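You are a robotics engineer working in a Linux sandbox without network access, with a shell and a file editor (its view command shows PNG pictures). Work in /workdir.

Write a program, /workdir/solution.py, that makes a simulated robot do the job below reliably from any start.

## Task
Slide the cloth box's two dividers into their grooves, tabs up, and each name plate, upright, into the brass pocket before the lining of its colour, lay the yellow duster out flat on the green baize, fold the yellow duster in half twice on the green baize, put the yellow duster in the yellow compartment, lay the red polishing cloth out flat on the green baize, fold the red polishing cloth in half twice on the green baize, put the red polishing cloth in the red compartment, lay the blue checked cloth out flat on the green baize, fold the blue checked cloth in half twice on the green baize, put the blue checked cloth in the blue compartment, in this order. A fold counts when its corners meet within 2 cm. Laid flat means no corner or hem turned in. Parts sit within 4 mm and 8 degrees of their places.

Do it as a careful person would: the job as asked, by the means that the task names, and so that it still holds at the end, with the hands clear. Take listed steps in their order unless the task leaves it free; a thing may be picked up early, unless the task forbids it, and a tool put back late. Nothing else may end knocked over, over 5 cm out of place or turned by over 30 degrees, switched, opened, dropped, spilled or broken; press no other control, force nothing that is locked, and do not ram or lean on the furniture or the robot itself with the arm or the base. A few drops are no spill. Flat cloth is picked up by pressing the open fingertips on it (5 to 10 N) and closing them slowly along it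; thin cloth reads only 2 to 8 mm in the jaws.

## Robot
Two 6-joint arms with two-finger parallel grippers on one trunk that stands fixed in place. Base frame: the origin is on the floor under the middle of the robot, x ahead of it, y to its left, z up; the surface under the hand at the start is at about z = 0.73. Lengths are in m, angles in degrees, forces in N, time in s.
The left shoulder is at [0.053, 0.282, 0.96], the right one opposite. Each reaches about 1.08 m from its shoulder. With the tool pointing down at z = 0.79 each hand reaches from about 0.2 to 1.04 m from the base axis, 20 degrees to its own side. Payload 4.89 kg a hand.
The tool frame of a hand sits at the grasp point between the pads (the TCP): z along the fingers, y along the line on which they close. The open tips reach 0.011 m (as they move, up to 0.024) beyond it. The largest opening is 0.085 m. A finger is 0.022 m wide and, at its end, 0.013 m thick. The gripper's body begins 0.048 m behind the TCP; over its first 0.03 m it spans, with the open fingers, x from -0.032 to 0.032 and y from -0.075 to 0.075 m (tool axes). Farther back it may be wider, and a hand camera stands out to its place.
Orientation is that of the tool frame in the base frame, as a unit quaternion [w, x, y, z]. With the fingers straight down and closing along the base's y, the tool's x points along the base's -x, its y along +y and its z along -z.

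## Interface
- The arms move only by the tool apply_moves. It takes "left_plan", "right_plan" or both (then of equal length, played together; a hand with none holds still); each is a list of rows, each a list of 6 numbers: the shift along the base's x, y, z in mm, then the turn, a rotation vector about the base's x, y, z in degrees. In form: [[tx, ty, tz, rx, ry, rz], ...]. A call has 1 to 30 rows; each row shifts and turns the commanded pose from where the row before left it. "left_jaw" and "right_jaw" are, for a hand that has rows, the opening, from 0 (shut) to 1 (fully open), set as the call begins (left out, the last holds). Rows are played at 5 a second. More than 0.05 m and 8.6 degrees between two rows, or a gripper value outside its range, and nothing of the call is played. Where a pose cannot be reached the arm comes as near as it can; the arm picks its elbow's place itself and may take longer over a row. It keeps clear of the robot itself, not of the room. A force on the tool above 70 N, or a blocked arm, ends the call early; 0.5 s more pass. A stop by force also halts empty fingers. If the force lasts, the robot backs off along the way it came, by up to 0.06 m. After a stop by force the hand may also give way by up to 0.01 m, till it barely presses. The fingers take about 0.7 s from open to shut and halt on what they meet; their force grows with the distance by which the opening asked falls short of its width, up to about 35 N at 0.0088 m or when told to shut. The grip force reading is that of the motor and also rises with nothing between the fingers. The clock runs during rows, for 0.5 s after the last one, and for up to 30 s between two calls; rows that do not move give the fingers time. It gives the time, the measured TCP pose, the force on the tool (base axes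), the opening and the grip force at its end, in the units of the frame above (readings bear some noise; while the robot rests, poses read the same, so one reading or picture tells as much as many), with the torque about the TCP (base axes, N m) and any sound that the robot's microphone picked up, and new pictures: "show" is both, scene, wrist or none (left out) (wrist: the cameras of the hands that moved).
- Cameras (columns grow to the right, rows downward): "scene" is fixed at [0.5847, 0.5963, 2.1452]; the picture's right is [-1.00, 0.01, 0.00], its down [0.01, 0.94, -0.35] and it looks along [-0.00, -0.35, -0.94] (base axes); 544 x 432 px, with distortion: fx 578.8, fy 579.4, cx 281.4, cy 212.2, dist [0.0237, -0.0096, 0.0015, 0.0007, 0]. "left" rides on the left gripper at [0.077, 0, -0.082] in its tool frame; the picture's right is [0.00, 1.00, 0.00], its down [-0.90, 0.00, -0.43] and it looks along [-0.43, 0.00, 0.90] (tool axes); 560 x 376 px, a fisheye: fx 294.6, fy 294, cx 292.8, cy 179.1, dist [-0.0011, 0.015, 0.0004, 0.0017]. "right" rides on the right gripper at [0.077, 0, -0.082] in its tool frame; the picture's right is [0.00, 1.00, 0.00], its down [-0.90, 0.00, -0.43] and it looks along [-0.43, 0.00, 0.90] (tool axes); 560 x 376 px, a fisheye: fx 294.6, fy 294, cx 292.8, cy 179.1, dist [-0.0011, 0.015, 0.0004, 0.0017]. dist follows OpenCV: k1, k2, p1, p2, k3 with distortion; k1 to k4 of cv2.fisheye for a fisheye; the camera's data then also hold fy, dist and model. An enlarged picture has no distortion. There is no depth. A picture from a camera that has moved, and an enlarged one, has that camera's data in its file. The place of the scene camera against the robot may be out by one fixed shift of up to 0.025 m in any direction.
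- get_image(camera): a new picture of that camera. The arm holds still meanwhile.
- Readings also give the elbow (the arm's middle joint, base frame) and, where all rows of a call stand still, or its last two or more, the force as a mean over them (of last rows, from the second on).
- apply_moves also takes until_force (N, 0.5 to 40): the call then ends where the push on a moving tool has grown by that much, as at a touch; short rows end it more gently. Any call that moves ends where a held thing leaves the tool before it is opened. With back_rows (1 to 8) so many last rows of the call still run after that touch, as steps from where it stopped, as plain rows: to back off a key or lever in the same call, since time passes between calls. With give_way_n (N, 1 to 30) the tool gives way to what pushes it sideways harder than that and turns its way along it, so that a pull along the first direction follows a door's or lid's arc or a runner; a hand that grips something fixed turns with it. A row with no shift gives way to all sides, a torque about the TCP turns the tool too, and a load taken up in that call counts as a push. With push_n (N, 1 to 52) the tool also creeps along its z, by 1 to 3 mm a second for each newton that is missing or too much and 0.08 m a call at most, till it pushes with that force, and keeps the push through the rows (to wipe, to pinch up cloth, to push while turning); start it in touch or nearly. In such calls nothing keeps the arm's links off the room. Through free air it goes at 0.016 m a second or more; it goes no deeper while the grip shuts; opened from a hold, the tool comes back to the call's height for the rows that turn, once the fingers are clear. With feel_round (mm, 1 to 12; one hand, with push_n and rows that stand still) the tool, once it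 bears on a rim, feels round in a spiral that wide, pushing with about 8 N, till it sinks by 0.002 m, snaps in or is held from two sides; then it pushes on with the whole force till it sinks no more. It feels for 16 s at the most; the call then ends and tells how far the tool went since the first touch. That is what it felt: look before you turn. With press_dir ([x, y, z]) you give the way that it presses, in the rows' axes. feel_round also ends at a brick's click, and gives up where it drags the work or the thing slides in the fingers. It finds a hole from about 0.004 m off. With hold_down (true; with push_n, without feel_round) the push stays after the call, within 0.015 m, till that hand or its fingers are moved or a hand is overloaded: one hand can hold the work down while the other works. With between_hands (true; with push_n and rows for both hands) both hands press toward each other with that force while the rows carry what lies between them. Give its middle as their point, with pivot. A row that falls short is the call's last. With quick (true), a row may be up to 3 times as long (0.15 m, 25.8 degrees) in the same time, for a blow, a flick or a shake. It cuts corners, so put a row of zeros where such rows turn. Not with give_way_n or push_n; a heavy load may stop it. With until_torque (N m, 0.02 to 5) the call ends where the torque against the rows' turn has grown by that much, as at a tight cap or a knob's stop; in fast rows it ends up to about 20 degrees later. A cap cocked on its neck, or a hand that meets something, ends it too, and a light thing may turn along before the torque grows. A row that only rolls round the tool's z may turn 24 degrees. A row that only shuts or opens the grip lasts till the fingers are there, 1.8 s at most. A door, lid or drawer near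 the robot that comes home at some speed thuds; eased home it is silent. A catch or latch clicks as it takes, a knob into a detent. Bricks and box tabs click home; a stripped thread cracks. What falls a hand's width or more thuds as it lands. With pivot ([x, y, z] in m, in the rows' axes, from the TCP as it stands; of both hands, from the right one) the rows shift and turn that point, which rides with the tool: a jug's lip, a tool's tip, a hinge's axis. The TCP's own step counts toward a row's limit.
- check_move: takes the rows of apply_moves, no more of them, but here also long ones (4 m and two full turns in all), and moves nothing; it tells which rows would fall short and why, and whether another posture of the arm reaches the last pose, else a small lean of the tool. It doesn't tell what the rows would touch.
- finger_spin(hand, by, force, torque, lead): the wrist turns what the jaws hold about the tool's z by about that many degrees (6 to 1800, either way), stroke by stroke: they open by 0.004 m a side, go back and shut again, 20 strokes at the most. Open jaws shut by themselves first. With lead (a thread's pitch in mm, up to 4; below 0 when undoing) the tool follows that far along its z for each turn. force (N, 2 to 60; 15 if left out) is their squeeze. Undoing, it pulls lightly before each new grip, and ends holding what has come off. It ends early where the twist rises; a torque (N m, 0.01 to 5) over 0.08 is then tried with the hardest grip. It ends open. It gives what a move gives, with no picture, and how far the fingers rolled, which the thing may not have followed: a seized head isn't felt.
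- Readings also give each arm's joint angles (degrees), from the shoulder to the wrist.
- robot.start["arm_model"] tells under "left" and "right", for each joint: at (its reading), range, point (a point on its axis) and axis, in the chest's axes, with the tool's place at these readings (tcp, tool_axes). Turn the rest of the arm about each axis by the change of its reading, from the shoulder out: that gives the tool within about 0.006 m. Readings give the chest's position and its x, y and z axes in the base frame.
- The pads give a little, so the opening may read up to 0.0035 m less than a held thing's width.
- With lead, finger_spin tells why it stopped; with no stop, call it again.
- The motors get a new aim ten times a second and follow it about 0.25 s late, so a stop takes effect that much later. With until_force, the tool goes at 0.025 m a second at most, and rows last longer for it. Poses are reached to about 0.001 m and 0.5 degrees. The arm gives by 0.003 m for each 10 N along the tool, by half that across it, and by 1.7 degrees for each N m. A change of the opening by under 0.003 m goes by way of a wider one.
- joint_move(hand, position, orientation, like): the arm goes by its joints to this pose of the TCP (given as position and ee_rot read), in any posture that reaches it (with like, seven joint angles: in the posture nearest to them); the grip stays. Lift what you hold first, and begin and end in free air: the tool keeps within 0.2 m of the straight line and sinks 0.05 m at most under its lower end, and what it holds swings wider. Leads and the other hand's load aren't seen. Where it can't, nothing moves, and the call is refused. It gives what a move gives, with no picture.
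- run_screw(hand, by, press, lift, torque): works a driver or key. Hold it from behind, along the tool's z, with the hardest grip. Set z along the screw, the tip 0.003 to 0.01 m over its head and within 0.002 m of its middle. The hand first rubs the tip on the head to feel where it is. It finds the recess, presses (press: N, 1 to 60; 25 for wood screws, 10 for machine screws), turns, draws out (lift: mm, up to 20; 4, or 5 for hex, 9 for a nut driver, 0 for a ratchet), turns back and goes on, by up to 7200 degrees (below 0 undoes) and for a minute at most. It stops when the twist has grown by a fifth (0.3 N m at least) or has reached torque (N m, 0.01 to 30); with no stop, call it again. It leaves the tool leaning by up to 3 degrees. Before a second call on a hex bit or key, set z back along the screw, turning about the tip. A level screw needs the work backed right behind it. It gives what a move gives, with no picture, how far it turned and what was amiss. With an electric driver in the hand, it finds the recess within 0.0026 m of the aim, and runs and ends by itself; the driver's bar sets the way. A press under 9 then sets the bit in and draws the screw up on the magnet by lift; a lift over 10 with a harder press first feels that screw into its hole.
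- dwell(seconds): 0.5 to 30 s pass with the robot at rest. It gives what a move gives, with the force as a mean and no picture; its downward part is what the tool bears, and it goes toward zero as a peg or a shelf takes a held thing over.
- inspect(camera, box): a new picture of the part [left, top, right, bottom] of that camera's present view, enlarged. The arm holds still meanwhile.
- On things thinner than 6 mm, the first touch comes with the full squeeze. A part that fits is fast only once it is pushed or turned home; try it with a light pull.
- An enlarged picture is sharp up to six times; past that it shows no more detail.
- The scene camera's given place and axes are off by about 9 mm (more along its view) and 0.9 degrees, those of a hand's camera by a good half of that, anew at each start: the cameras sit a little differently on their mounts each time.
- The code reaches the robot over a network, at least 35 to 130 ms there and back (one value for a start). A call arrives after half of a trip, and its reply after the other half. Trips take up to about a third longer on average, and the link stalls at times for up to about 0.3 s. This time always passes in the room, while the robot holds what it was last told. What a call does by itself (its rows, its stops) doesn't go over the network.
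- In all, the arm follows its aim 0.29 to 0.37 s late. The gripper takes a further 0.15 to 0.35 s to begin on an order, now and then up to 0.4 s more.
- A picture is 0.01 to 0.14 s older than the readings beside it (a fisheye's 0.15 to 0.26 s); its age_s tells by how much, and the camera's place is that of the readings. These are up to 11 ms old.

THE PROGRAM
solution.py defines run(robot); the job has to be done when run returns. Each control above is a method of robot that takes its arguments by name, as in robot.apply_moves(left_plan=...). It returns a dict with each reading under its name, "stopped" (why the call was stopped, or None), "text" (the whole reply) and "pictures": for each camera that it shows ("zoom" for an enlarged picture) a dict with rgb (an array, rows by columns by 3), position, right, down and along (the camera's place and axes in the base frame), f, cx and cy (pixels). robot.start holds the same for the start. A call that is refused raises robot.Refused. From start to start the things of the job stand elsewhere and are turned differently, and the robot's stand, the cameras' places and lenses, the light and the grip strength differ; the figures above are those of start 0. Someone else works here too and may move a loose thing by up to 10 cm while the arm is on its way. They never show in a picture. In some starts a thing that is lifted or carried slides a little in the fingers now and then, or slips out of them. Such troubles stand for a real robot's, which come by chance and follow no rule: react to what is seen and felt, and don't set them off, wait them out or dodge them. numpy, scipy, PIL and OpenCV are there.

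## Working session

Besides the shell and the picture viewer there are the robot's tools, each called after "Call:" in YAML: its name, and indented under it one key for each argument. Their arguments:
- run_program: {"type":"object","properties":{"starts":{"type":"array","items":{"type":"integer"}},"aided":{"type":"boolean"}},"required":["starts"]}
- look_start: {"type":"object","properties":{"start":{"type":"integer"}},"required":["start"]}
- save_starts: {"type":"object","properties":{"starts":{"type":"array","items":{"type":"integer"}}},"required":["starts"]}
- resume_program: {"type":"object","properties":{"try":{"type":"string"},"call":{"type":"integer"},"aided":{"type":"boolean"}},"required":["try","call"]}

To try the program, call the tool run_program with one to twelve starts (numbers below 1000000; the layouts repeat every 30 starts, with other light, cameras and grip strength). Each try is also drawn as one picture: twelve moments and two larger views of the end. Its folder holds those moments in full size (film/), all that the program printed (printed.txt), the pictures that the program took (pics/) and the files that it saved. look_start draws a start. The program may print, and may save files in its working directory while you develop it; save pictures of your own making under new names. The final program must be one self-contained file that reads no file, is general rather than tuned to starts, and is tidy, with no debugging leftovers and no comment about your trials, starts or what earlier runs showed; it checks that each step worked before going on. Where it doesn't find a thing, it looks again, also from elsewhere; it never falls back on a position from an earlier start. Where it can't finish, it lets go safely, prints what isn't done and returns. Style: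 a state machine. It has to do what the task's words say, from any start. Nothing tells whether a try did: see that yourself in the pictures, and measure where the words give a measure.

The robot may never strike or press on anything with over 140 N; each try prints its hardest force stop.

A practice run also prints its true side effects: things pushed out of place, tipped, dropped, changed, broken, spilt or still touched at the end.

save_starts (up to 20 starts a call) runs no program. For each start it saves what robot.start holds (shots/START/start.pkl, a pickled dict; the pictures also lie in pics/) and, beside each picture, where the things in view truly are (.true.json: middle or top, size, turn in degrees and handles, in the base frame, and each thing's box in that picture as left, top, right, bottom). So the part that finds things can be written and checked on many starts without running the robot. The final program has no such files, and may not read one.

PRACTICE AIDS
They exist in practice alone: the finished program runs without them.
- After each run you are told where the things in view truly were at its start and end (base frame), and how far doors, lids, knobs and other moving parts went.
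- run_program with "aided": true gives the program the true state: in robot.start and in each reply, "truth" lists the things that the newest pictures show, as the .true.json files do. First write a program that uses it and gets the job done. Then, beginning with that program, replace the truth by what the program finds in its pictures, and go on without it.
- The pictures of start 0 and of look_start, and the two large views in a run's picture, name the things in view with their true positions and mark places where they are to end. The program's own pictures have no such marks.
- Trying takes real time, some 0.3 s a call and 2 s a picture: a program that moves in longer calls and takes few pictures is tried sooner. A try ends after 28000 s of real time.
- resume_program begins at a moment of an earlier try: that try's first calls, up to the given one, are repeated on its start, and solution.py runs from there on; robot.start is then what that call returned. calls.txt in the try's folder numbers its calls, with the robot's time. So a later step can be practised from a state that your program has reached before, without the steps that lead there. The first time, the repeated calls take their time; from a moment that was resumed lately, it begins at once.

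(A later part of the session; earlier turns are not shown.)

```bash
cd /workdir && cat src/a_*.py src/b_*.py
```

```text
from collections import namedtuple
from contextlib import suppress
from enum import Enum, auto
from functools import lru_cache
from itertools import combinations, product, takewhile
from math import atan2, cos, degrees, hypot, radians, sin

import cv2
import numpy as np
from scipy.optimize import least_squares
from scipy.spatial.transform import Rotation

HANDS = ("left", "right")
OTHER = {"left": "right", "right": "left"}
SIDE = {"left": 1.0, "right": -1.0}
UP = np.array([0.0, 0.0, 1.0])
GAMMA = 2.2


class Trouble(Exception):
    """A step did not work and cannot go on as planned."""


class Astray(Trouble):
    """A thing is not where it was looked for."""


# ---------------------------------------------------------------- geometry

def unit(v):
    return np.asarray(v, float) / max(hypot(*v), 1e-12)


def cross(a, b):
    return np.array([a[1] * b[2] - a[2] * b[1], a[2] * b[0] - a[0] * b[2], a[0] * b[1] - a[1] * b[0]])


def at(xy, z):
    return np.array([xy[0], xy[1], z], float)


def heading(v):
    return degrees(atan2(v[1], v[0]))


def toward(angle):
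    return np.array([cos(radians(angle)), sin(radians(angle))])


def wrap(angle, period=360.0):
    return (angle + period / 2) % period - period / 2


def across(v):
    return np.array([-v[1], v[0]])


def turn(vector):
    """The matrix of a rotation vector in degrees."""
    return cv2.Rodrigues(np.radians(np.asarray(vector, float)))[0]


def turn_between(a, b):
    """The rotation vector, in degrees about the base axes, that takes a to b."""
    return np.degrees(cv2.Rodrigues(b @ a.T)[0][:, 0])


def pointing(yaw=0.0, lean=0.0, azimuth=0.0):
    """Tool axes: fingers down, turned by yaw, then leaned so that they point toward azimuth."""
    axis = -across(toward(azimuth))
    return turn(at(axis, 0) * lean) @ turn(UP * yaw) @ np.diag([-1.0, 1.0, -1.0])


class Pose:
    """A rigid placement: axes as the columns of r, origin p."""

    def __init__(self, p, r=None):
        self.p = np.array(p, float)
        self.r = np.eye(3) if r is None else np.array(r, float)

    @staticmethod
    def flat(x, y, z, yaw):
        return Pose([x, y, z], turn(UP * yaw))

    def __call__(self, points):
        return np.asarray(points, float) @ self.r.T + self.p

    def __mul__(self, other):
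        return Pose(self(other.p), self.r @ other.r)

    def inverse(self):
        return Pose(-self.r.T @ self.p, self.r.T)

    def shifted(self, by):
        return Pose(self.p + np.asarray(by, float), self.r)

    def nudged(self, six):
        """Shifted (mm) and turned (degrees) along and about its own axes."""
        return self * Pose(np.asarray(six[:3]) / 1000, turn(six[3:]))

    @property
    def yaw(self):
        return heading(self.r[:, 0])


def rectangle(half_x, half_y, z=0.0, middle=(0.0, 0.0)):
    """Corners, counter-clockwise."""
    return np.array([[middle[0] + a * half_x, middle[1] + b * half_y, z]
                     for a, b in ((1, 1), (-1, 1), (-1, -1), (1, -1))])


def scatter(points):
    """The greatest distance between two of these points."""
    return max(np.linalg.norm(a - b) for a, b in combinations(points, 2))


def cheapest(options):
    """The choice of the least cost among pairs (cost, choice); None if there is none."""
    return min(options, key=lambda option: option[0], default=(0, None))[1]


def sides(corners):
    return [(corners[k], corners[(k + 1) % len(corners)]) for k in range(len(corners))]


# ---------------------------------------------------------------- pictures

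def sample(image, pixels):
    """Bilinear samples of an image at an array of (column, row) positions."""
    shape = pixels.shape[:-1]
    flat = np.ascontiguousarray(pixels, np.float32).reshape(-1, 2)
    count = len(flat)
    flat = np.vstack([flat, np.zeros((-count % 1024, 2), np.float32)]).reshape(-1, 1024, 2)
    out = cv2.remap(image, flat, None, cv2.INTER_LINEAR, borderMode=cv2.BORDER_CONSTANT)
    return out.reshape((-1,) + image.shape[2:])[:count].reshape(shape + image.shape[2:])


def balanced(rgb, gain):
    """A picture with its colours scaled by gain; what is burnt out stays white."""
    glare = np.clip((rgb.min(axis=-1, keepdims=True) - 215.0) / 35, 0, 1)
    return (rgb * (gain + glare * (1 - gain))).astype(np.float32)


class View:
    """A picture with its camera.

    mount corrects the camera's given place and gain its colours; grip is the pose and the
    opening of the hand that carries it.
    """

    def __init__(self, camera, picture, mount=np.zeros(6), gain=1.0, grip=None):
        self.camera, self.grip = camera, grip
        self.rgb = balanced(picture["rgb"], gain)
        self.size = np.array(self.rgb.shape[1::-1])
        axes = np.column_stack([picture["right"], picture["down"], picture["along"]])
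        self.given = Pose(picture["position"], Rotation.from_matrix(axes).as_matrix())
        self.focal = np.array([picture["f"], picture.get("fy", picture["f"])])
        self.centre = np.array([picture["cx"], picture["cy"]]) - 0.5
        self.model = picture.get("model")
        self.dist = picture.get("dist")
        self.pose = self.given.nudged(mount)
        self.grain = max(1.0, self.focal[0] / 600)

    def project(self, points, pose=None):
        c = (pose or self.pose).inverse()(points)
        if self.model == "fisheye":
            r = np.maximum(np.hypot(c[..., 0], c[..., 1]), 1e-9)
            angle = np.arctan2(r, c[..., 2])
            xy = c[..., :2] * (self._bent(np.minimum(angle, 1.5)) / r)[..., None]
        else:
            xy = c[..., :2] / np.maximum(c[..., 2:], 1e-3)
            if self.model:
                xy = self._distorted(np.clip(xy, -1.5, 1.5))
        return xy * self.focal + self.centre

    def _bent(self, angle):
        return angle * (1 + sum(k * angle ** (2 * n + 2) for n, k in enumerate(self.dist)))

    def _distorted(self, xy):
        k1, k2, p1, p2, k3 = self.dist
        x, y = xy[..., 0], xy[..., 1]
        s = x * x + y * y
        g = 1 + s * (k1 + s * (k2 + s * k3))
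        return np.stack([x * g + 2 * p1 * x * y + p2 * (s + 2 * x * x),
                         y * g + p1 * (s + 2 * y * y) + 2 * p2 * x * y], -1)

    def rays(self, pixels):
        seen = (np.asarray(pixels, float) - self.centre) / self.focal
        if self.model == "fisheye":
            r = np.maximum(np.linalg.norm(seen, axis=-1, keepdims=True), 1e-9)
            angle = r.copy()
            for _ in range(6):
                angle -= (self._bent(angle) - r) * angle / self._bent(angle)
            d = np.concatenate([seen / r * np.sin(angle), np.cos(angle)], -1)
        else:
            xy = seen.copy()
            for _ in range(6 if self.model else 0):
                xy -= self._distorted(xy) - seen
            d = np.concatenate([xy, np.ones_like(xy[..., :1])], -1)
            d /= np.linalg.norm(d, axis=-1, keepdims=True)
        return d @ self.pose.r.T

    def on_level(self, pixels, z):
        """Where the pixels' rays meet the level plane at z."""
        d = self.rays(pixels)
        return self.pose.p + d * ((z - self.pose.p[2]) / np.minimum(d[..., 2:], -1e-6))

    def shows(self, pixels, margin=1.0):
        return np.all((pixels >= margin) & (pixels <= self.size - 1 - margin), axis=-1)

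    def sees(self, points):
        """Which points are in the picture and not behind the hand's own fingers."""
        shown = self.shows(self.project(points), 2)
        if self.grip is None:
            return shown
        pose, opening = self.grip
        eye = pose.inverse()(self.pose.p)
        way = pose.inverse()(points) - eye
        front, back = (eye + way * (x - eye[0]) / np.minimum(way[..., :1], -1e-6) for x in (0.02, -0.014))
        between_pads = np.abs(back[..., 1]) < opening / 2 - 0.005
        beside = np.abs(front[..., 1]) > opening / 2 + np.where(front[..., 2] > -0.008, 0.02, 0.036)
        return shown & ((between_pads | beside) & (front[..., 2] > -0.03) | (front[..., 2] > tip_reach(opening) - 0.002))

    def colours(self, points):
        """The colours seen at points of the room; black where they are out of the picture."""
        pixels = self.project(points)
        return sample(self.rgb, pixels) * self.shows(pixels)[..., None]


class Plan:
    """A grid of square cells on a level plane; rows run along x and columns along y."""

    def __init__(self, low, high, z, cell):
        self.low, self.cell = np.array(low, float), cell
        self.shape = tuple(np.round((np.array(high) - self.low) / cell).astype(int))
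        rows, columns = np.indices(self.shape)
        self.points = np.dstack([self.low[0] + rows * cell, self.low[1] + columns * cell,
                                 np.full(self.shape, float(z))])

    def place(self, pixels):
        return self.low + np.asarray(pixels, float)[..., ::-1] * self.cell

    def pixel(self, points):
        return ((np.asarray(points, float)[..., :2] - self.low) / self.cell)[..., ::-1]

    def region(self, polygon):
        mask = np.zeros(self.shape, np.uint8)
        cv2.fillPoly(mask, [np.round(self.pixel(polygon) * 16).astype(np.int32)], 1, shift=4)
        return mask > 0


def hue_saturation_value(rgb):
    hsv = cv2.cvtColor(np.ascontiguousarray(rgb, np.float32).reshape(-1, 1, 3) / 255, cv2.COLOR_RGB2HSV)
    return [hsv[..., k].reshape(rgb.shape[:-1]) for k in range(3)]


# Middle of the hue, its spread, and the least saturation.
HUES = {"green": (143, 38, 0.26), "yellow": (45, 12, 0.58), "red": (356, 11, 0.50),
        "blue": (221, 22, 0.22), "oak": (34, 10, 0.24), "mahogany": (14, 11, 0.22)}


def coloured(rgb, colour):
    """Which of the samples have the named colour; "pale" is the table top or a label."""
    hue, saturation, value = hue_saturation_value(rgb)
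    if colour == "pale":
        return (saturation < 0.33) & (value > 0.27)
    middle, spread, least = HUES[colour]
    return (np.abs(wrap(hue - middle)) < spread) & (saturation > least) & (value > 0.08)


def biggest_patch(mask):
    count, labels, stats, _ = cv2.connectedComponentsWithStats(mask.astype(np.uint8))
    if count < 2:
        return np.zeros(mask.shape, bool)
    return labels == 1 + np.argmax(stats[1:, cv2.CC_STAT_AREA])


def without_specks(mask, least):
    _, labels, stats, _ = cv2.connectedComponentsWithStats(mask.astype(np.uint8))
    return (labels > 0) & (stats[labels, cv2.CC_STAT_AREA] >= least)


def morph(mask, how, size):
    disc = cv2.getStructuringElement(cv2.MORPH_ELLIPSE, (size, size))
    return cv2.morphologyEx(mask.astype(np.uint8), how, disc) > 0


Edge = namedtuple("Edge", "a b test hull", defaults=[None])
Fit = namedtuple("Fit", "numbers place found expected")


def between(left, right):
    """An edge test for two named colours."""
    return lambda a, b: coloured(a, left) & coloured(b, right)


def silhouette(half_x, half_y, low, high, test):
    """The edges that can bound the picture of a cuboid; test takes the colours inside and outside of it."""
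    foot, top = (rectangle(half_x, half_y, z) for z in (low, high))
    return [Edge(*ends, test, np.vstack([foot, top]))
            for pair in sides(foot) + sides(top) + list(zip(foot, top)) for ends in (pair, pair[::-1])]


def trace_edge(view, a, b, reach, test, spacing=4.0):
    """Find the edge that is expected from a to b, at most reach pixels to either side.

    test(colours on the left, colours on the right) tells where a step is of the right
    kind, left and right as seen in the picture when going from a to b. Gives a row (share
    along the edge, pixel, normal) for each find, and the number of places that were in view.
    """
    coarse = view.project(a + np.linspace(0, 1, 9)[:, None] * (b - a))
    count = int(np.clip(np.linalg.norm(np.diff(coarse, axis=0), axis=1).sum() / spacing, 3, 80))
    share = (np.arange(count) + 0.5) / count
    points = a + share[:, None] * (b - a)
    pixels = view.project(points)
    along = view.project(points + 1e-3 * (b - a)) - pixels
    along /= np.maximum(np.linalg.norm(along, axis=1, keepdims=True), 1e-9)
    normal = np.column_stack([-along[:, 1], along[:, 0]])
    offsets = np.arange(-np.ceil(reach) - 3.5, np.ceil(reach) + 3.6, 0.5)
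    lines = pixels[:, None] + offsets[:, None] * normal[:, None]
    profile = sum(sample(view.rgb, lines + k * along[:, None]) for k in (-1.0, 0.0, 1.0)) / 3
    inner = np.arange(7, len(offsets) - 7)
    before, after = profile[:, inner - 6], profile[:, inner + 6]
    step = np.linalg.norm(profile[:, inner + 2] - profile[:, inner - 2], axis=-1)
    fitting = test(before, after) & view.shows(lines[:, inner - 7], 2) & view.shows(lines[:, inner + 7], 2)
    best = np.argmax(step * fitting, axis=1)
    k = np.arange(count)
    in_view = view.sees(points)
    good = fitting[k, best] & (step[k, best] > 10) & in_view
    left, right = before[k, best] ** GAMMA, after[k, best] ** GAMMA
    window = profile[k[:, None], inner[best][:, None] + np.arange(-5, 6)] ** GAMMA
    blend = np.einsum("nkc,nc->nk", window - left[:, None], right - left)
    blend /= np.maximum(np.sum((right - left) ** 2, axis=1), 1.0)[:, None]
    where = offsets[inner[best]] + 0.5 * (5.5 - np.clip(blend, 0, 1).sum(axis=1))
    return np.column_stack([share, pixels + where[:, None] * normal, normal])[good], in_view.sum()


def trace_edges(view, edges, place, reach):
    """Trace the edges of a thing at a place, reach metres to either side; each row begins with its edge's index."""
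    finds, expected = [np.zeros((0, 6))], np.zeros(len(edges))
    eye = place.inverse()(view.pose.p)
    for index, (a, b, test, hull) in enumerate(edges):
        if hull is None or np.max((hull - eye) @ cross(a - eye, b - eye)) < 1e-12:
            width = reach * view.focal[0] / np.linalg.norm((a + b) / 2 - eye)
            rows, expected[index] = trace_edge(view, place(a), place(b), max(width, 1.5), test)
            finds.append(np.column_stack([np.full(len(rows), index), rows]))
    return np.vstack(finds), expected


def fit_edges(views, edges, place, sigma, reaches, camera=lambda numbers, view: view.pose):
    """Fit numbers so that a thing's edges lie on those in the pictures.

    place(numbers) is the thing's pose and camera(numbers, view) that of a view; the numbers
    begin at zero and may stray by about sigma; reaches are the search widths of the passes.
    """
    sigma = np.array(sigma, float)
    scaled = np.zeros(len(sigma))
    ends = np.array([edge[:2] for edge in edges])

    def misses(trial, finds):
        out = []
        for view, rows in zip(views, finds):
            a, b = ends[rows[:, 0].astype(int)].transpose(1, 0, 2)
            seen = view.project(place(trial * sigma)(a + rows[:, 1:2] * (b - a)), camera(trial * sigma, view))
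            out.append(np.sum((seen - rows[:, 2:4]) * rows[:, 4:6], axis=1) / view.grain)
        return np.concatenate(out + [0.4 * trial])

    for reach in reaches:
        finds, expected = zip(*(trace_edges(view, edges, place(scaled * sigma), reach) for view in views))
        for loss, scale in (("soft_l1", 0.4), ("cauchy", 0.6)):
< truncated lines 371-420 >
..., 0.027],
                       [0, -0.04, -0.04, 0.027], [0, 0.03, -0.075, 0.036], [0, -0.03, -0.075, 0.036],
                       [0.082, 0, -0.092, 0.028], [-0.045, 0, -0.11, 0.024], [0, 0, -0.115, 0.045],
                       [0, 0, -0.16, 0.046], [0, 0, -0.2, 0.05], [0, 0, -0.26, 0.05]])
CHAIN = np.vstack([np.linspace(a, b, n) for a, b, n in zip(np.eye(4), np.eye(4)[1:], (4, 5, 11))])


def tip_reach(opening):
    """How far the fingertips stand beyond the TCP at this opening."""
    return np.sqrt(0.057 ** 2 - (opening / 2 - 0.005) ** 2) - 0.0325


@lru_cache(maxsize=64)
def hand_points(opening):
    """Points on the outside of the fingers, the gripper's body and the camera, in the tool's frame."""
    tip, half = tip_reach(opening), opening / 2
    profile = np.array([[half, tip], [half + 0.013, tip], [half + 0.015, tip - 0.033],
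                        [half + 0.036, tip - 0.052], [0.066 + 0.1 * opening, -0.075]])
    line = np.vstack([np.linspace(a, b, n, endpoint=False) for a, b, n in zip(profile, profile[1:], (2, 4, 3, 6))])
    fingers = [(x * (1 + 12 * (tip - z)), side * y, z) for x in (-0.011, 0, 0.011) for side in (-1, 1) for y, z in line]
    palm = product((-0.036, 0, 0.036), (-0.024, -0.008, 0.008, 0.024), (-0.049,))
    camera = product((0.055, 0.07, 0.085, 0.104), (-0.024, -0.008, 0.008, 0.024), (-0.07,))
    return np.array([*fingers, *palm, *camera])


def tips_at(point, r, opening):
    """The pose that has the middle of the fingertips over point, and their lowest edge at its height."""
    lowest = 0.011 * abs(r[2, 0]) + (opening / 2 + 0.013) * abs(r[2, 1])
    return Pose(np.asarray(point) - tip_reach(opening) * r[:, 2] + lowest * UP, r)


def swing_and_twist(r):
    """Split tool axes into a lean (rotation vector, degrees) and a yaw before it."""
    axis = cross(-UP, r[:, 2])
    lean = unit(axis) * degrees(atan2(hypot(*axis), -r[2, 2]))
    return lean, heading(-(turn(-lean) @ r)[:, 0])


class Arm:
    """What one arm can reach, worked out from the robot's own model of it."""

    def __init__(self, model, chest):
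        points = np.array(model["point"]) + chest
        pitch = np.array(model["axis"][1])
        tcp = np.array(model["tcp"]) + chest

        def in_plane(v):
            return np.linalg.norm(v - pitch * (v @ pitch))

        self.base = points[0]
        self.offset = (points[5] - points[0]) @ pitch
        self.upper, self.fore = in_plane(points[3] - points[1]), in_plane(points[4] - points[3])
        self.crank = in_plane(points[6] - points[5] - np.array(model["axis"][6])
                              * ((points[6] - points[5]) @ model["axis"][6]))
        self.hand_length = abs((tcp - points[5]) @ model["axis"][6])

    def wrist(self, pose):
        return pose.p - self.hand_length * pose.r[:, 2]

    def heading(self, pose):
        out = (self.wrist(pose) - self.base)[:2]
        return heading(out) - degrees(np.arcsin(self.offset / max(hypot(*out), abs(self.offset))))

    def links(self, pose):
        """The axis of the arm's bending joints, that of the wrist's middle one, and the forearm's end."""
        pitch = at(across(toward(self.heading(pose))), 0)
        crank = unit(cross(pose.r[:, 2], pitch))
        return pitch, crank, self.wrist(pose) - self.crank * crank - self.offset * pitch

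    def slack(self, pose):
        """Room left before a joint's end, in metres; below zero the pose is out of reach."""
        pitch, crank, end = self.links(pose)
        length = np.linalg.norm(end - self.base)
        roll = np.degrees(np.arccos(np.clip(-pose.r[:, 0] @ crank, -1, 1)))
        return min(self.upper + self.fore - 0.012 - length, length - 0.17, (168 - roll) / 500,
                   (0.9 - abs(pose.r[:, 2] @ pitch)) / 4)

    def balls(self, pose):
        """Balls (x, y, z, radius) that fill the hand and the forearm."""
        pitch, crank, end = self.links(pose)
        length = np.linalg.norm(end - self.base)
        along = (end - self.base) / length
        run = (length ** 2 + self.upper ** 2 - self.fore ** 2) / (2 * length)
        elbow = self.base + run * along + np.sqrt(max(self.upper ** 2 - run ** 2, 0)) * cross(along, pitch)
        joints = [self.wrist(pose), end + self.offset * pitch, end, elbow]
        chain = CHAIN @ joints
        return np.vstack([np.column_stack([pose(HAND_BALLS[:, :3]), HAND_BALLS[:, 3]]),
                          np.column_stack([chain, np.full(len(chain), 0.055)])])

    def yaw(self, pose):
        """The tool's yaw, counted so that equal steps of it do not cross the wrist's stop."""
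        ahead = self.heading(pose)
        return ahead + wrap(swing_and_twist(pose.r)[1] - ahead)

    def between(self, a, b, steps):
        """Poses from a to b, both included, in equal steps."""
        ends = [np.r_[pose.p, swing_and_twist(pose.r)[0], self.yaw(pose)] for pose in (a, b)]
        return [Pose(n[:3], turn(n[3:6]) @ pointing(n[6])) for n in np.linspace(*ends, steps + 1)]


class Body:
    """The robot: moves by poses, and takes pictures with corrected cameras."""

    def __init__(self, robot):
        self.robot = robot
        self.readings = robot.start
        chest = np.array(robot.start["chest position"])
        self.arms = {hand: Arm(robot.start["arm_model"][hand], chest) for hand in HANDS}
        self.mounts = {camera: np.zeros(6) for camera in HANDS + ("scene",)}
        self.gains = {camera: np.ones(3) for camera in self.mounts}
        self.jaws = {hand: WIDEST for hand in HANDS}
        self.obstacles = {}
        self.wall = np.inf

    def pose(self, hand):
        w, x, y, z = self.readings[hand + "_ee_rot"]
        return Pose(self.readings[hand + "_position"], Rotation.from_quat([x, y, z, w]).as_matrix())

    def opening(self, hand):
        return self.readings[hand + "_opening"]

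    def is_at(self, hand, pose, distance=0.015, angle=5.0):
        here = self.pose(hand)
        return np.linalg.norm(here.p - pose.p) < distance and np.linalg.norm(turn_between(here.r, pose.r)) < angle

    def force(self, hand):
        return np.array(self.readings.get(hand + "_mean force", self.readings[hand + "_contact_force"]))

    def reaches(self, hand, pose):
        """Whether an arm can take this pose and stay off the wall behind the table."""
        arm = self.arms[hand]
        if arm.slack(pose) <= 0:
            return False
        return pose.p[0] < self.wall - 0.25 or np.max(arm.balls(pose) @ [1, 0, 0, 1]) < self.wall

    def passable(self, paths):
        """Whether the robot itself finds these paths in reach, from where its hands are."""
        rows = self.rows_along(paths, 0.5, 60.0)
        try:
            reply = self.robot.check_move(**{hand + "_plan": np.array(r[:30]).tolist() for hand, r in rows.items()})
        except self.robot.Refused:
            return False
        dbg("check", reply["text"][:150])  #DBG
        return "every row is in reach" in reply["text"]

    def clearance(self, poses):
        """The gap between the two arms at these poses."""
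        a, b = (self.arms[hand].balls(poses[hand]) for hand in HANDS)
        return np.min(np.linalg.norm(a[:, None, :3] - b[:, :3], axis=2) - a[:, None, 3] - b[:, 3])

    def room(self, pose, opening, without=()):
        """The gap between a hand at this pose and the nearest obstacle; these are lists of (pose, half size)."""
        points, gap = pose(hand_points(opening)), np.inf
        for name, blocks in self.obstacles.items():
            for place, half in blocks if name not in without else ():
                if np.max(np.abs((pose.p - place.p) @ place.r) - half) < 0.14:
                    out = np.abs((points - place.p) @ place.r) - half
                    gap = min(gap, np.min(np.linalg.norm(np.maximum(out, 0), axis=1) + np.minimum(out.max(axis=1), 0)))
        return gap

    def outward(self, hand, point):
        return heading(np.asarray(point)[:2] - self.arms[hand].base[:2])

    def play(self, rows, jaws=None, **options):
        """Play rows for one hand or both; tells whether they ran to their end."""
        count = max(len(r) for r in rows.values())
        rows = {hand: list(r) + [np.zeros(6)] * (count - len(r)) for hand, r in rows.items()}
        orders = {hand + "_jaw": float(np.clip(width / WIDEST, 0, 1)) for hand, width in (jaws or {}).items()}
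        self.jaws.update(jaws or {})
        for first in range(0, count, 30):
            plans = {hand + "_plan": [[float(v) for v in row] for row in r[first:first + 30]]
                     for hand, r in rows.items()}
            self.readings = self.robot.apply_moves(**plans, **orders, **options)
            orders = {}
            dbg_call(self, plans, jaws, options)  #DBG
            if self.readings["stopped"]:
                return False
        return True

    def rows_along(self, paths, step, swing):
        """Rows that lead each hand through its poses, the hands keeping step with each other."""
        rows = {hand: [] for hand in paths}
        last = {hand: self.pose(hand) for hand in paths}
        for goals in zip(*paths.values()):
            goals = dict(zip(paths, goals))
            count = 1
            for hand, goal in goals.items():
                marks = self.arms[hand].between(last[hand], goal, 4)
                angle = 4.1 * max(np.linalg.norm(turn_between(a.r, b.r)) for a, b in zip(marks, marks[1:]))
                count = max(count, np.linalg.norm(goal.p - last[hand].p) / step, angle / swing)
            count = int(np.ceil(count))
            for hand, goal in goals.items():
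                marks = self.arms[hand].between(last[hand], goal, count)
                rows[hand] += [np.r_[(b.p - a.p) * 1000, turn_between(a.r, b.r)] for a, b in zip(marks, marks[1:])]
            last = goals
        return rows

    def follow(self, paths, step=0.045, swing=8.0, jaws=None, rest=0, **options):
        """Lead hands through lists of poses; tells whether no stop came in between."""
        rows = self.rows_along(paths, step, swing)
        dbg_goal(self, paths)  #DBG
        for hand in rows:
            rows[hand] += [np.zeros(6)] * rest
        return self.play(rows, jaws, **options)

    def travel(self, paths, **how):
        """Follow paths through free air, and make sure that the hands arrive."""
        done = self.follow(paths, **how)
        for hand, path in paths.items():
            if not (done and self.is_at(hand, path[-1])):
                raise Trouble(f"the {hand} hand did not get where it was sent")

    def hurry(self, paths, **how):
        """Travel well above the table, briskly if the hands are empty."""
        pace = {} if any(self.loaded(hand) for hand in paths) else {"step": 0.08, "swing": 17.0, "quick": True}
        self.travel(paths, **pace, **how)

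    def shift(self, shifts, step=0.045, jaws=None, **options):
        """Shift hands from their commanded places."""
        count = max(1, int(np.ceil(max(np.linalg.norm(s) for s in shifts.values()) / step)))
        return self.play({hand: [np.r_[np.asarray(s) * 1000 / count, 0, 0, 0]] * count
                          for hand, s in shifts.items()}, jaws, **options)

    def stay(self, hands, rows=1, jaw=None, **options):
        jaws = None if jaw is None else {hand: jaw for hand in hands}
        return self.play({hand: [np.zeros(6)] * rows for hand in hands}, jaws, **options)

    def press(self, hands):
        """Bear down with the fingertips on what lies just under them."""
        for _ in range(6):
            if all(self.force(hand)[2] > 3 for hand in hands):
                break
            self.stay(hands, 2, push_n=7)

    def pinch(self, hands):
        """Press the open fingertips down on cloth, and close them along it."""
        self.press(hands)
        self.stay(hands, 2, jaw=0, push_n=7)

    def sweep(self, ways, first, last):
        """Pressing down, go from one opening to another with one finger at rest; ways point to the other finger."""
        count = int(np.ceil(abs(last - first) / 0.012))
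        for opening in np.linspace(first, last, count + 1)[1:]:
            rows = {hand: [np.r_[way * 500 * (last - first) / count, 0, 0, 0, 0], np.zeros(6)] for hand, way in ways.items()}
            self.play(rows, {hand: opening for hand in ways}, push_n=7)

    def drag(self, shifts):
        """Press the shut fingertips on cloth, slide it along by these shifts, and lift them off."""
        self.press(list(shifts))
        self.shift({hand: at(shift, 0) for hand, shift in shifts.items()}, step=0.005, push_n=5)
        self.shift({hand: 0.04 * UP for hand in shifts})

    def loaded(self, hand):
        """Whether the fingers are shut on something."""
        return self.jaws[hand] == 0 and self.opening(hand) > 0.0006

    def look(self, camera, box=None):
        if box is None:
            reply = self.robot.get_image(camera=camera)
            _S["truth"] = reply.get("truth"); note_truth(reply)  #DBG
            picture = reply["pictures"][camera]
        else:
            picture = self.robot.inspect(camera=camera, box=[int(v) for v in box])["pictures"]["zoom"]
        grip = (self.pose(camera), self.opening(camera)) if camera in HANDS else None
        dbg_view(camera, picture, np.r_[self.mounts[camera], self.gains[camera]], grip)  #DBG
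        return View(camera, picture, self.mounts[camera], self.gains[camera], grip)

    def zoom(self, view, points, margin=0.015):
        """An enlargement, from a camera that still has this view, of these points and a margin round them."""
        pixels = view.project(np.asarray(points)[:, None] + margin * np.vstack([np.eye(3), -np.eye(3)])).reshape(-1, 2)
        low = np.clip(pixels.min(0), 0, view.size - 20)
        return self.look(view.camera, [*low, *np.clip(pixels.max(0), low + 19, view.size - 1)])

    def viewpoint(self, hand, target, distance, yaw=0.0, off_axis=15.0, lean=0.0, azimuth=None):
        """A pose from which the hand's camera sees target, off_axis degrees from the fingers' way."""
        sight = turn([0, -off_axis, 0]) @ UP
        away = self.outward(hand, target)
        for more in range(0, 61, 3):
            r = pointing(yaw, lean, yaw if azimuth is None else azimuth)
            r = turn(at(-across(toward(away)), 0) * more) @ r
            pose = Pose(np.asarray(target) - r @ (distance * sight + CAMERA), r)
            if self.reaches(hand, pose):
                return pose
        raise Trouble(f"the {hand} hand cannot get a view of that place")

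    def stance(self, hand, point, yaw=0.0, lean=0.0, azimuth=0.0):
        """A pose with the TCP at point, leaned away from the shoulder no more than it takes."""
        away = at(-across(toward(self.outward(hand, point))), 0)
        for more in range(0, 76, 3):
            pose = Pose(point, turn(away * more) @ pointing(yaw, lean, azimuth))
            if self.reaches(hand, pose):
                return pose
        raise Trouble(f"the {hand} hand cannot reach that place")
```

```bash
cd /workdir && sed -n 366,415p src/a_geometry.py; sed -n 1,12p src/b_robot.py; cat src/c_table.py
```

```text
        return np.concatenate(out + [0.4 * trial])

    for reach in reaches:
        finds, expected = zip(*(trace_edges(view, edges, place(scaled * sigma), reach) for view in views))
        for loss, scale in (("soft_l1", 0.4), ("cauchy", 0.6)):
            scaled = least_squares(misses, scaled, loss=loss, f_scale=scale, max_nfev=20, args=(finds,)).x
        for view in views:
            view.pose = camera(scaled * sigma, view)
    indices = np.vstack(finds)[:, 0].astype(int)
    found = np.bincount(indices, np.abs(misses(scaled, finds)[:len(indices)]) < 1.0, len(edges))
    dbg_fit(views, edges, place(scaled * sigma), finds)  #DBG
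    return Fit(scaled * sigma, place(scaled * sigma), found, sum(expected))


def agreement(views, marks, place):
    """How well the views show a thing at a place; its marks are pairs of a colour test and points in its own frame."""
    def share(test, points):
        passed = np.concatenate([test(view.colours(points))[view.sees(points)] for view in views])
        return passed.sum() / max(len(passed), 1)

    return np.mean([share(test, place(points)) for test, points in marks])


def search(views, marks, low, high, level, free):
    """The upright place between low and high where a thing's marks agree best with the views, and how well.

    Each mark's points are of one height; free(plan) tells where the thing's middle may be.
    """
    cell = 0.004
    radius = int(max(np.abs(points[:, :2]).sum(1).max() for _, points in marks) / cell) + 1
    maps = []
    for test, points in marks:
        plan = Plan(np.array(low) - radius * cell, np.array(high) + radius * cell, level + points[0, 2], cell)
        seen = [view.sees(plan.points) for view in views]
        agreed = sum(test(view.colours(plan.points)) & mask for view, mask in zip(views, seen))
        maps.append((agreed / np.maximum(sum(seen), 1)).astype(np.float32))
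    allowed = free(plan)[radius:-radius, radius:-radius]
    rows, columns = allowed.shape

    def best_at(yaw):
        total = np.zeros((rows, columns), np.float32)
        for (_, points), share in zip(marks, maps):
            for row, column in np.round(Pose.flat(0, 0, 0, yaw)(points)[:, :2] / cell).astype(int) + radius:
                total += share[row:row + rows, column:column + columns] / len(points)
        _, score, _, pixel = cv2.minMaxLoc(cv2.blur(total, (2, 2), anchor=(0, 0)) * allowed)
        return score / len(marks), yaw, plan.place(np.array(pixel) + radius + 0.5)

    _, yaw, _ = max((best_at(yaw) for yaw in range(0, 360, 4)), key=lambda entry: entry[0])
    score, yaw, middle = max((best_at(yaw + more) for more in range(-3, 4)), key=lambda entry: entry[0])
    return Pose.flat(*middle, level, yaw), score
# ---------------------------------------------------------------- the arms

WIDEST = 0.085
CAMERA = np.array([0.077, 0.0, -0.082])
HAND_BALLS = np.array([[0, 0.03, 0.005, 0.02], [0, -0.03, 0.005, 0.02], [0, 0.04, -0.04, 0.027],
                       [0, -0.04, -0.04, 0.027], [0, 0.03, -0.075, 0.036], [0, -0.03, -0.075, 0.036],
                       [0.082, 0, -0.092, 0.028], [-0.045, 0, -0.11, 0.024], [0, 0, -0.115, 0.045],
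                       [0, 0, -0.16, 0.046], [0, 0, -0.2, 0.05], [0, 0, -0.26, 0.05]])
CHAIN = np.vstack([np.linspace(a, b, n) for a, b, n in zip(np.eye(4), np.eye(4)[1:], (4, 5, 11))])


def tip_reach(opening):
# ---------------------------------------------------------------- the table

BAIZE_HALF = (0.1525, 0.175)
TABLE_HALF_WIDTH = 0.52
TABLE_DEPTH = 0.54
NOMINAL_LEVEL = 0.73


def green_middle(views):
    """The middle of the baize as these views show it, or None."""
    plan = Plan((0.1, -1.0), (1.2, 1.0), NOMINAL_LEVEL, 0.004)
    green = sum(coloured(view.colours(plan.points), "green") for view in views) > 0
    rows, columns = np.nonzero(biggest_patch(morph(green, cv2.MORPH_OPEN, 5)))
    if len(rows) * plan.cell ** 2 < 0.04:
        return None
    low = plan.place([np.percentile(columns, 0.5), np.percentile(rows, 0.5)])
    high = plan.place([np.percentile(columns, 99.5), np.percentile(rows, 99.5)])
    if np.any(np.abs(high - low - 2 * np.array(BAIZE_HALF)) > 0.06):
        return None
    return (low + high) / 2


def calibrate(views, middle, level, level_sigma):
    """Fit the baize's place and the hand cameras' mounts to the baize's edges."""
    def mount(numbers, hand):
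        return numbers[4:10] if hand == "left" else numbers[10:16]

    for view in views:
        view.pose = view.given
    fit = fit_edges(views, [Edge(a, b, between("green", "pale")) for a, b in sides(rectangle(*BAIZE_HALF))],
                    lambda numbers: Pose.flat(*numbers[:4] + (*middle, level, 0)),
                    [0.03, 0.03, level_sigma, 3] + [4, 4, 4, 0.5, 0.5, 0.5] * 2, [0.03, 0.01, 0.003, 0.001],
                    lambda numbers, view: view.given.nudged(mount(numbers, view.camera)))
    dbg("calibration", fit.numbers, fit.found)  #DBG
    if np.sort(fit.found)[1] < 60:
        raise Trouble("too little of the baize's edge was seen")
    return fit.place, {hand: mount(fit.numbers, hand) for hand in HANDS}


class Table:
    """Where the baize and the table are, and the places where idle hands wait."""

    def __init__(self, body):
        self.body = body
        self.middle = self.level = self.near = None
        self.first_views = []

    def at(self, x, y, height=0.0):
        """A point given from the middle of the baize."""
        return np.array([self.middle[0] + x, self.middle[1] + y, self.level + height])

    def shared_spot(self, height=0.0):
        """A point over the baize that both hands reach well."""
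        return self.at(-0.03, np.clip(-self.middle[1], -0.07, 0.07), height)

    def waiting_pose(self, hand, busy=()):
        """Where a hand waits: high up on its own side, and well clear of these poses of the other one."""
        base, here, side = self.body.arms[hand].base, self.body.pose(hand), SIDE[hand]
        spot = self.at(-0.08, 0.44 * side, 0.25)
        spot[1] = side * max(side * spot[1], abs(base[1]) + 0.08, *(side * pose.p[1] + 0.27 for pose in busy))
        way = spot[:2] - base[:2]
        pose = self.body.stance(hand, at(base[:2] + unit(way) * np.clip(hypot(*way), 0.4, 0.75), spot[2]))
        return here if here.p[2] > spot[2] - 0.03 and side * (here.p[1] - pose.p[1]) > -0.02 else pose

    def make_way(self, hand, *poses):
        """Send the other hand out of the way of one that is to take these poses."""
        self.send({OTHER[hand]: self.waiting_pose(OTHER[hand], [self.body.pose(hand), *poses])})

    def bring(self, hand, pose, jaw=None, rest=0, onward=()):
        """Send one hand to a pose, and the other out of its way there and on through more poses."""
        aside = self.waiting_pose(OTHER[hand], [self.body.pose(hand), pose, *onward])
        self.send({OTHER[hand]: aside, hand: pose}, None if jaw is None else {hand: jaw}, rest)

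    def send(self, goals, jaws=None, rest=0):
        """Bring hands to these poses over the top of things. What is held stays held."""
        body = self.body
        jaws = {hand: width for hand, width in (jaws or {}).items() if not body.loaded(hand)}
        goals = {hand: goal for hand, goal in goals.items() if hand in jaws or not body.is_at(hand, goal)}
        if not goals:
            return
        paths = {}
        for hand, goal in goals.items():
            here = body.pose(hand)
            paths[hand] = [self.raised(hand, here), self.raised(hand, goal), goal]
        keep = [k for k in range(2) if any(
            np.linalg.norm(path[k].p - (path[2] if k else body.pose(hand)).p) > 0.005 for hand, path in paths.items())]
        paths = {hand: [path[k] for k in keep + [2]] for hand, path in paths.items()}
        if len(paths) == 1 or body.passable(paths):
            body.hurry(paths, jaws=jaws, rest=rest)
            return
        for hand in sorted(paths, key=lambda hand: not body.passable({hand: paths[hand]})):
            body.hurry({hand: paths[hand]}, jaws={hand: jaws[hand]} if hand in jaws else None, rest=rest)

    def raised(self, hand, pose, height=0.125):
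        """The pose lifted to at least this height, and drawn toward the shoulder if the arm is too short for that."""
        arm, lifted = self.body.arms[hand], Pose(at(pose.p, max(pose.p[2], self.level + height)), pose.r)
        drawn = (lifted.shifted(at(unit((arm.base - pose.p)[:2]) * far, 0)) for far in np.arange(0, 0.06, 0.005))
        return next((pose for pose in drawn if arm.slack(pose) > 0), lifted)

    def untangle(self):
        """Move the hands up and apart by small steps, one at a time, until the arms are well clear of each other."""
        body = self.body
        for _ in range(8):
            poses = {hand: body.pose(hand) for hand in HANDS}
            if body.clearance(poses) > 0.04:
                return
            steps = [{hand: poses[hand].shifted(0.04 * unit(way))} for hand in HANDS
                     for way in product((-1, 0, 1), (-1, 0, 1), (0, 1)) if any(way)]
            for step in sorted(steps, key=lambda step: -body.clearance({**poses, **step})):
                (hand, pose), = step.items()
                if body.reaches(hand, pose) and body.room(pose, body.jaws[hand]) > 0.003 and body.passable({hand: [pose]}):
                    body.follow({hand: [pose]}, step=0.02)
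                    break

    def supports(self, points, margin):
        """Which of these points are over the table, at least so far from its edges."""
        (low, high), points = self.bounds, np.asarray(points)[..., :2]
        return np.all((points > low + margin) & (points < high - margin), axis=-1)

    def find_baize(self):
        body = self.body
        views = [View(camera, picture) for camera, picture in body.robot.start["pictures"].items()]
        middle = green_middle(views)
        for sideways in (0.12, 0.12, -0.2):
            if middle is not None:
                break
            body.shift({hand: [0, sideways * SIDE[hand], 0] for hand in HANDS})
            views += [body.look(camera) for camera in HANDS + ("scene",)]
            middle = green_middle(views[-3:])
            middle = green_middle(views) if middle is None else middle
        if middle is None:
            raise Trouble("the green baize was not found")
        self.middle, self.level = middle, NOMINAL_LEVEL

    def survey(self):
        """Find the baize, calibrate both hand cameras on it, and feel the table's height."""
        body = self.body
        self.find_baize()
        views = []
        for hand in HANDS:
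            poses = [body.viewpoint(hand, self.at(0, 0), distance, yaw * SIDE[hand], 17, lean)
                     for yaw, distance, lean in ((70, 0.30, 0), (0, 0.27, 14), (-70, 0.30, 0), (0, 0.37, 0))]
            self.make_way(hand, *poses)
            for pose in poses:
                self.send({hand: pose}, rest=2)
                views.append(body.look(hand))
        for hand in HANDS:
            self.balance(hand, [view for view in views if view.camera == hand])
        baize, _ = calibrate(views, self.middle, self.level, 0.02)
        self.middle, self.level = baize.p[:2], baize.p[2]
        hand = "right" if body.reaches("right", Pose(self.at(0, -0.1, 0.1), pointing())) else "left"
        self.level = self.feel_level(hand)
        baize, mounts = calibrate(views, self.middle, self.level, 1e-6)
        self.middle = baize.p[:2]
        body.mounts.update(mounts)
        self.near = self.find_near_edge(views)
        body.wall = self.near + TABLE_DEPTH - 0.01
        dbg("table", self.middle, self.level, self.near)  #DBG
        return views

    def balance(self, camera, views):
        """Set a camera's colours, and those of its views, so that the table top beside the baize is grey."""
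        points = [self.at(x, y) for x, y in product(np.linspace(-0.13, 0.13, 20), (-0.23, -0.21, 0.21, 0.23, 0.25))]
        colours = np.vstack([view.colours(points) for view in views])
        white = np.median(colours[coloured(colours, "pale")], axis=0)
        self.body.gains[camera] = white.mean() / white
        for view in views:
            view.rgb = balanced(view.rgb, self.body.gains[camera])

    def feel_level(self, hand):
        body = self.body
        spot = Pose(self.at(0, 0.1 * SIDE[hand], 0.125), pointing())
        self.bring(hand, spot, 0.02)
        body.travel({hand: [Pose(at(spot.p, self.level + tip_reach(0.02) + 0.012), spot.r)]}, step=0.03)
        if body.shift({hand: -0.024 * UP}, step=0.003, until_force=3):
            raise Trouble("the table was not felt where it was seen")
        body.stay([hand], 3)
        level = body.pose(hand).p[2] - tip_reach(0.02)
        dbg("touch", level, body.force(hand))  #DBG
        body.shift({hand: 0.1 * UP}, jaws={hand: WIDEST})
        return level

    def find_near_edge(self, views):
        edge = Edge(at((0, 0.17), 0), at((0, -0.17), 0), lambda a, b: coloured(a, "pale") & (a.sum(-1) > 1.1 * b.sum(-1)))
        guess = Pose(self.at(-BAIZE_HALF[0] - 0.017, 0))
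        return fit_edges(views, [edge], lambda numbers: guess.shifted([numbers[0], 0, 0]), [0.01], [0.008, 0.002]).place.p[0]

    @property
    def bounds(self):
        """Two opposite corners of the table top."""
        return (np.array([self.near, self.middle[1] - TABLE_HALF_WIDTH]),
                np.array([self.near + TABLE_DEPTH, self.middle[1] + TABLE_HALF_WIDTH]))

    def overview(self, ahead=0.0):
        """Four views that cover the table between them."""
        views = []
        for sideways in (0.16, 0.4):
            self.send({hand: self.body.viewpoint(hand, self.at(ahead, sideways * SIDE[hand]), 0.48, 0, 14)
                       for hand in HANDS}, jaws={hand: WIDEST for hand in HANDS}, rest=2)
            views += [self.body.look(hand) for hand in HANDS]
        return views

    def nearest_hand(self, point):
        return min(HANDS, key=lambda hand: np.linalg.norm(self.body.arms[hand].base[:2] - point[:2]))

    def close_views(self, point, distance, apart, hand=None):
        """Two views of a point, from either side of it."""
        body, hand = self.body, hand or self.nearest_hand(point)
        views = []
        for side in sorted((-1, 1), key=lambda side: side * (point[1] - body.pose(hand).p[1])):
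            pose = body.viewpoint(hand, point + [0, side * apart / 2, 0], distance, 0, 16)
            self.bring(hand, pose, WIDEST, rest=2)
            views.append(body.look(hand))
        return views

    def free(self, plan, margin=0.002, without=()):
        """The cells of a plan that no obstacle stands on."""
        mask = np.ones(plan.shape, bool)
        for name, blocks in self.body.obstacles.items():
            for place, half in blocks if name not in without else ():
                mask &= ~plan.region(place(rectangle(*half[:2] + margin)))
        return mask

    def visible(self, view, plan):
        """The cells of a plan that a view shows, with no obstacle on or before them."""
        mask, eye, level = view.sees(plan.points), view.pose.p, plan.points[0, 0, 2]
        for blocks in self.body.obstacles.values():
            for place, half in blocks:
                corners = place(np.array(list(product(*zip(-half - 0.003, half + 0.003)))))
                if half[2] > 0.005:
                    shadow = eye + (corners - eye) * (level - eye[2]) / (corners[:, 2:] - eye[2])
                    mask &= ~plan.region(cv2.convexHull(shadow[:, :2].astype(np.float32))[:, 0])
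        return mask
```

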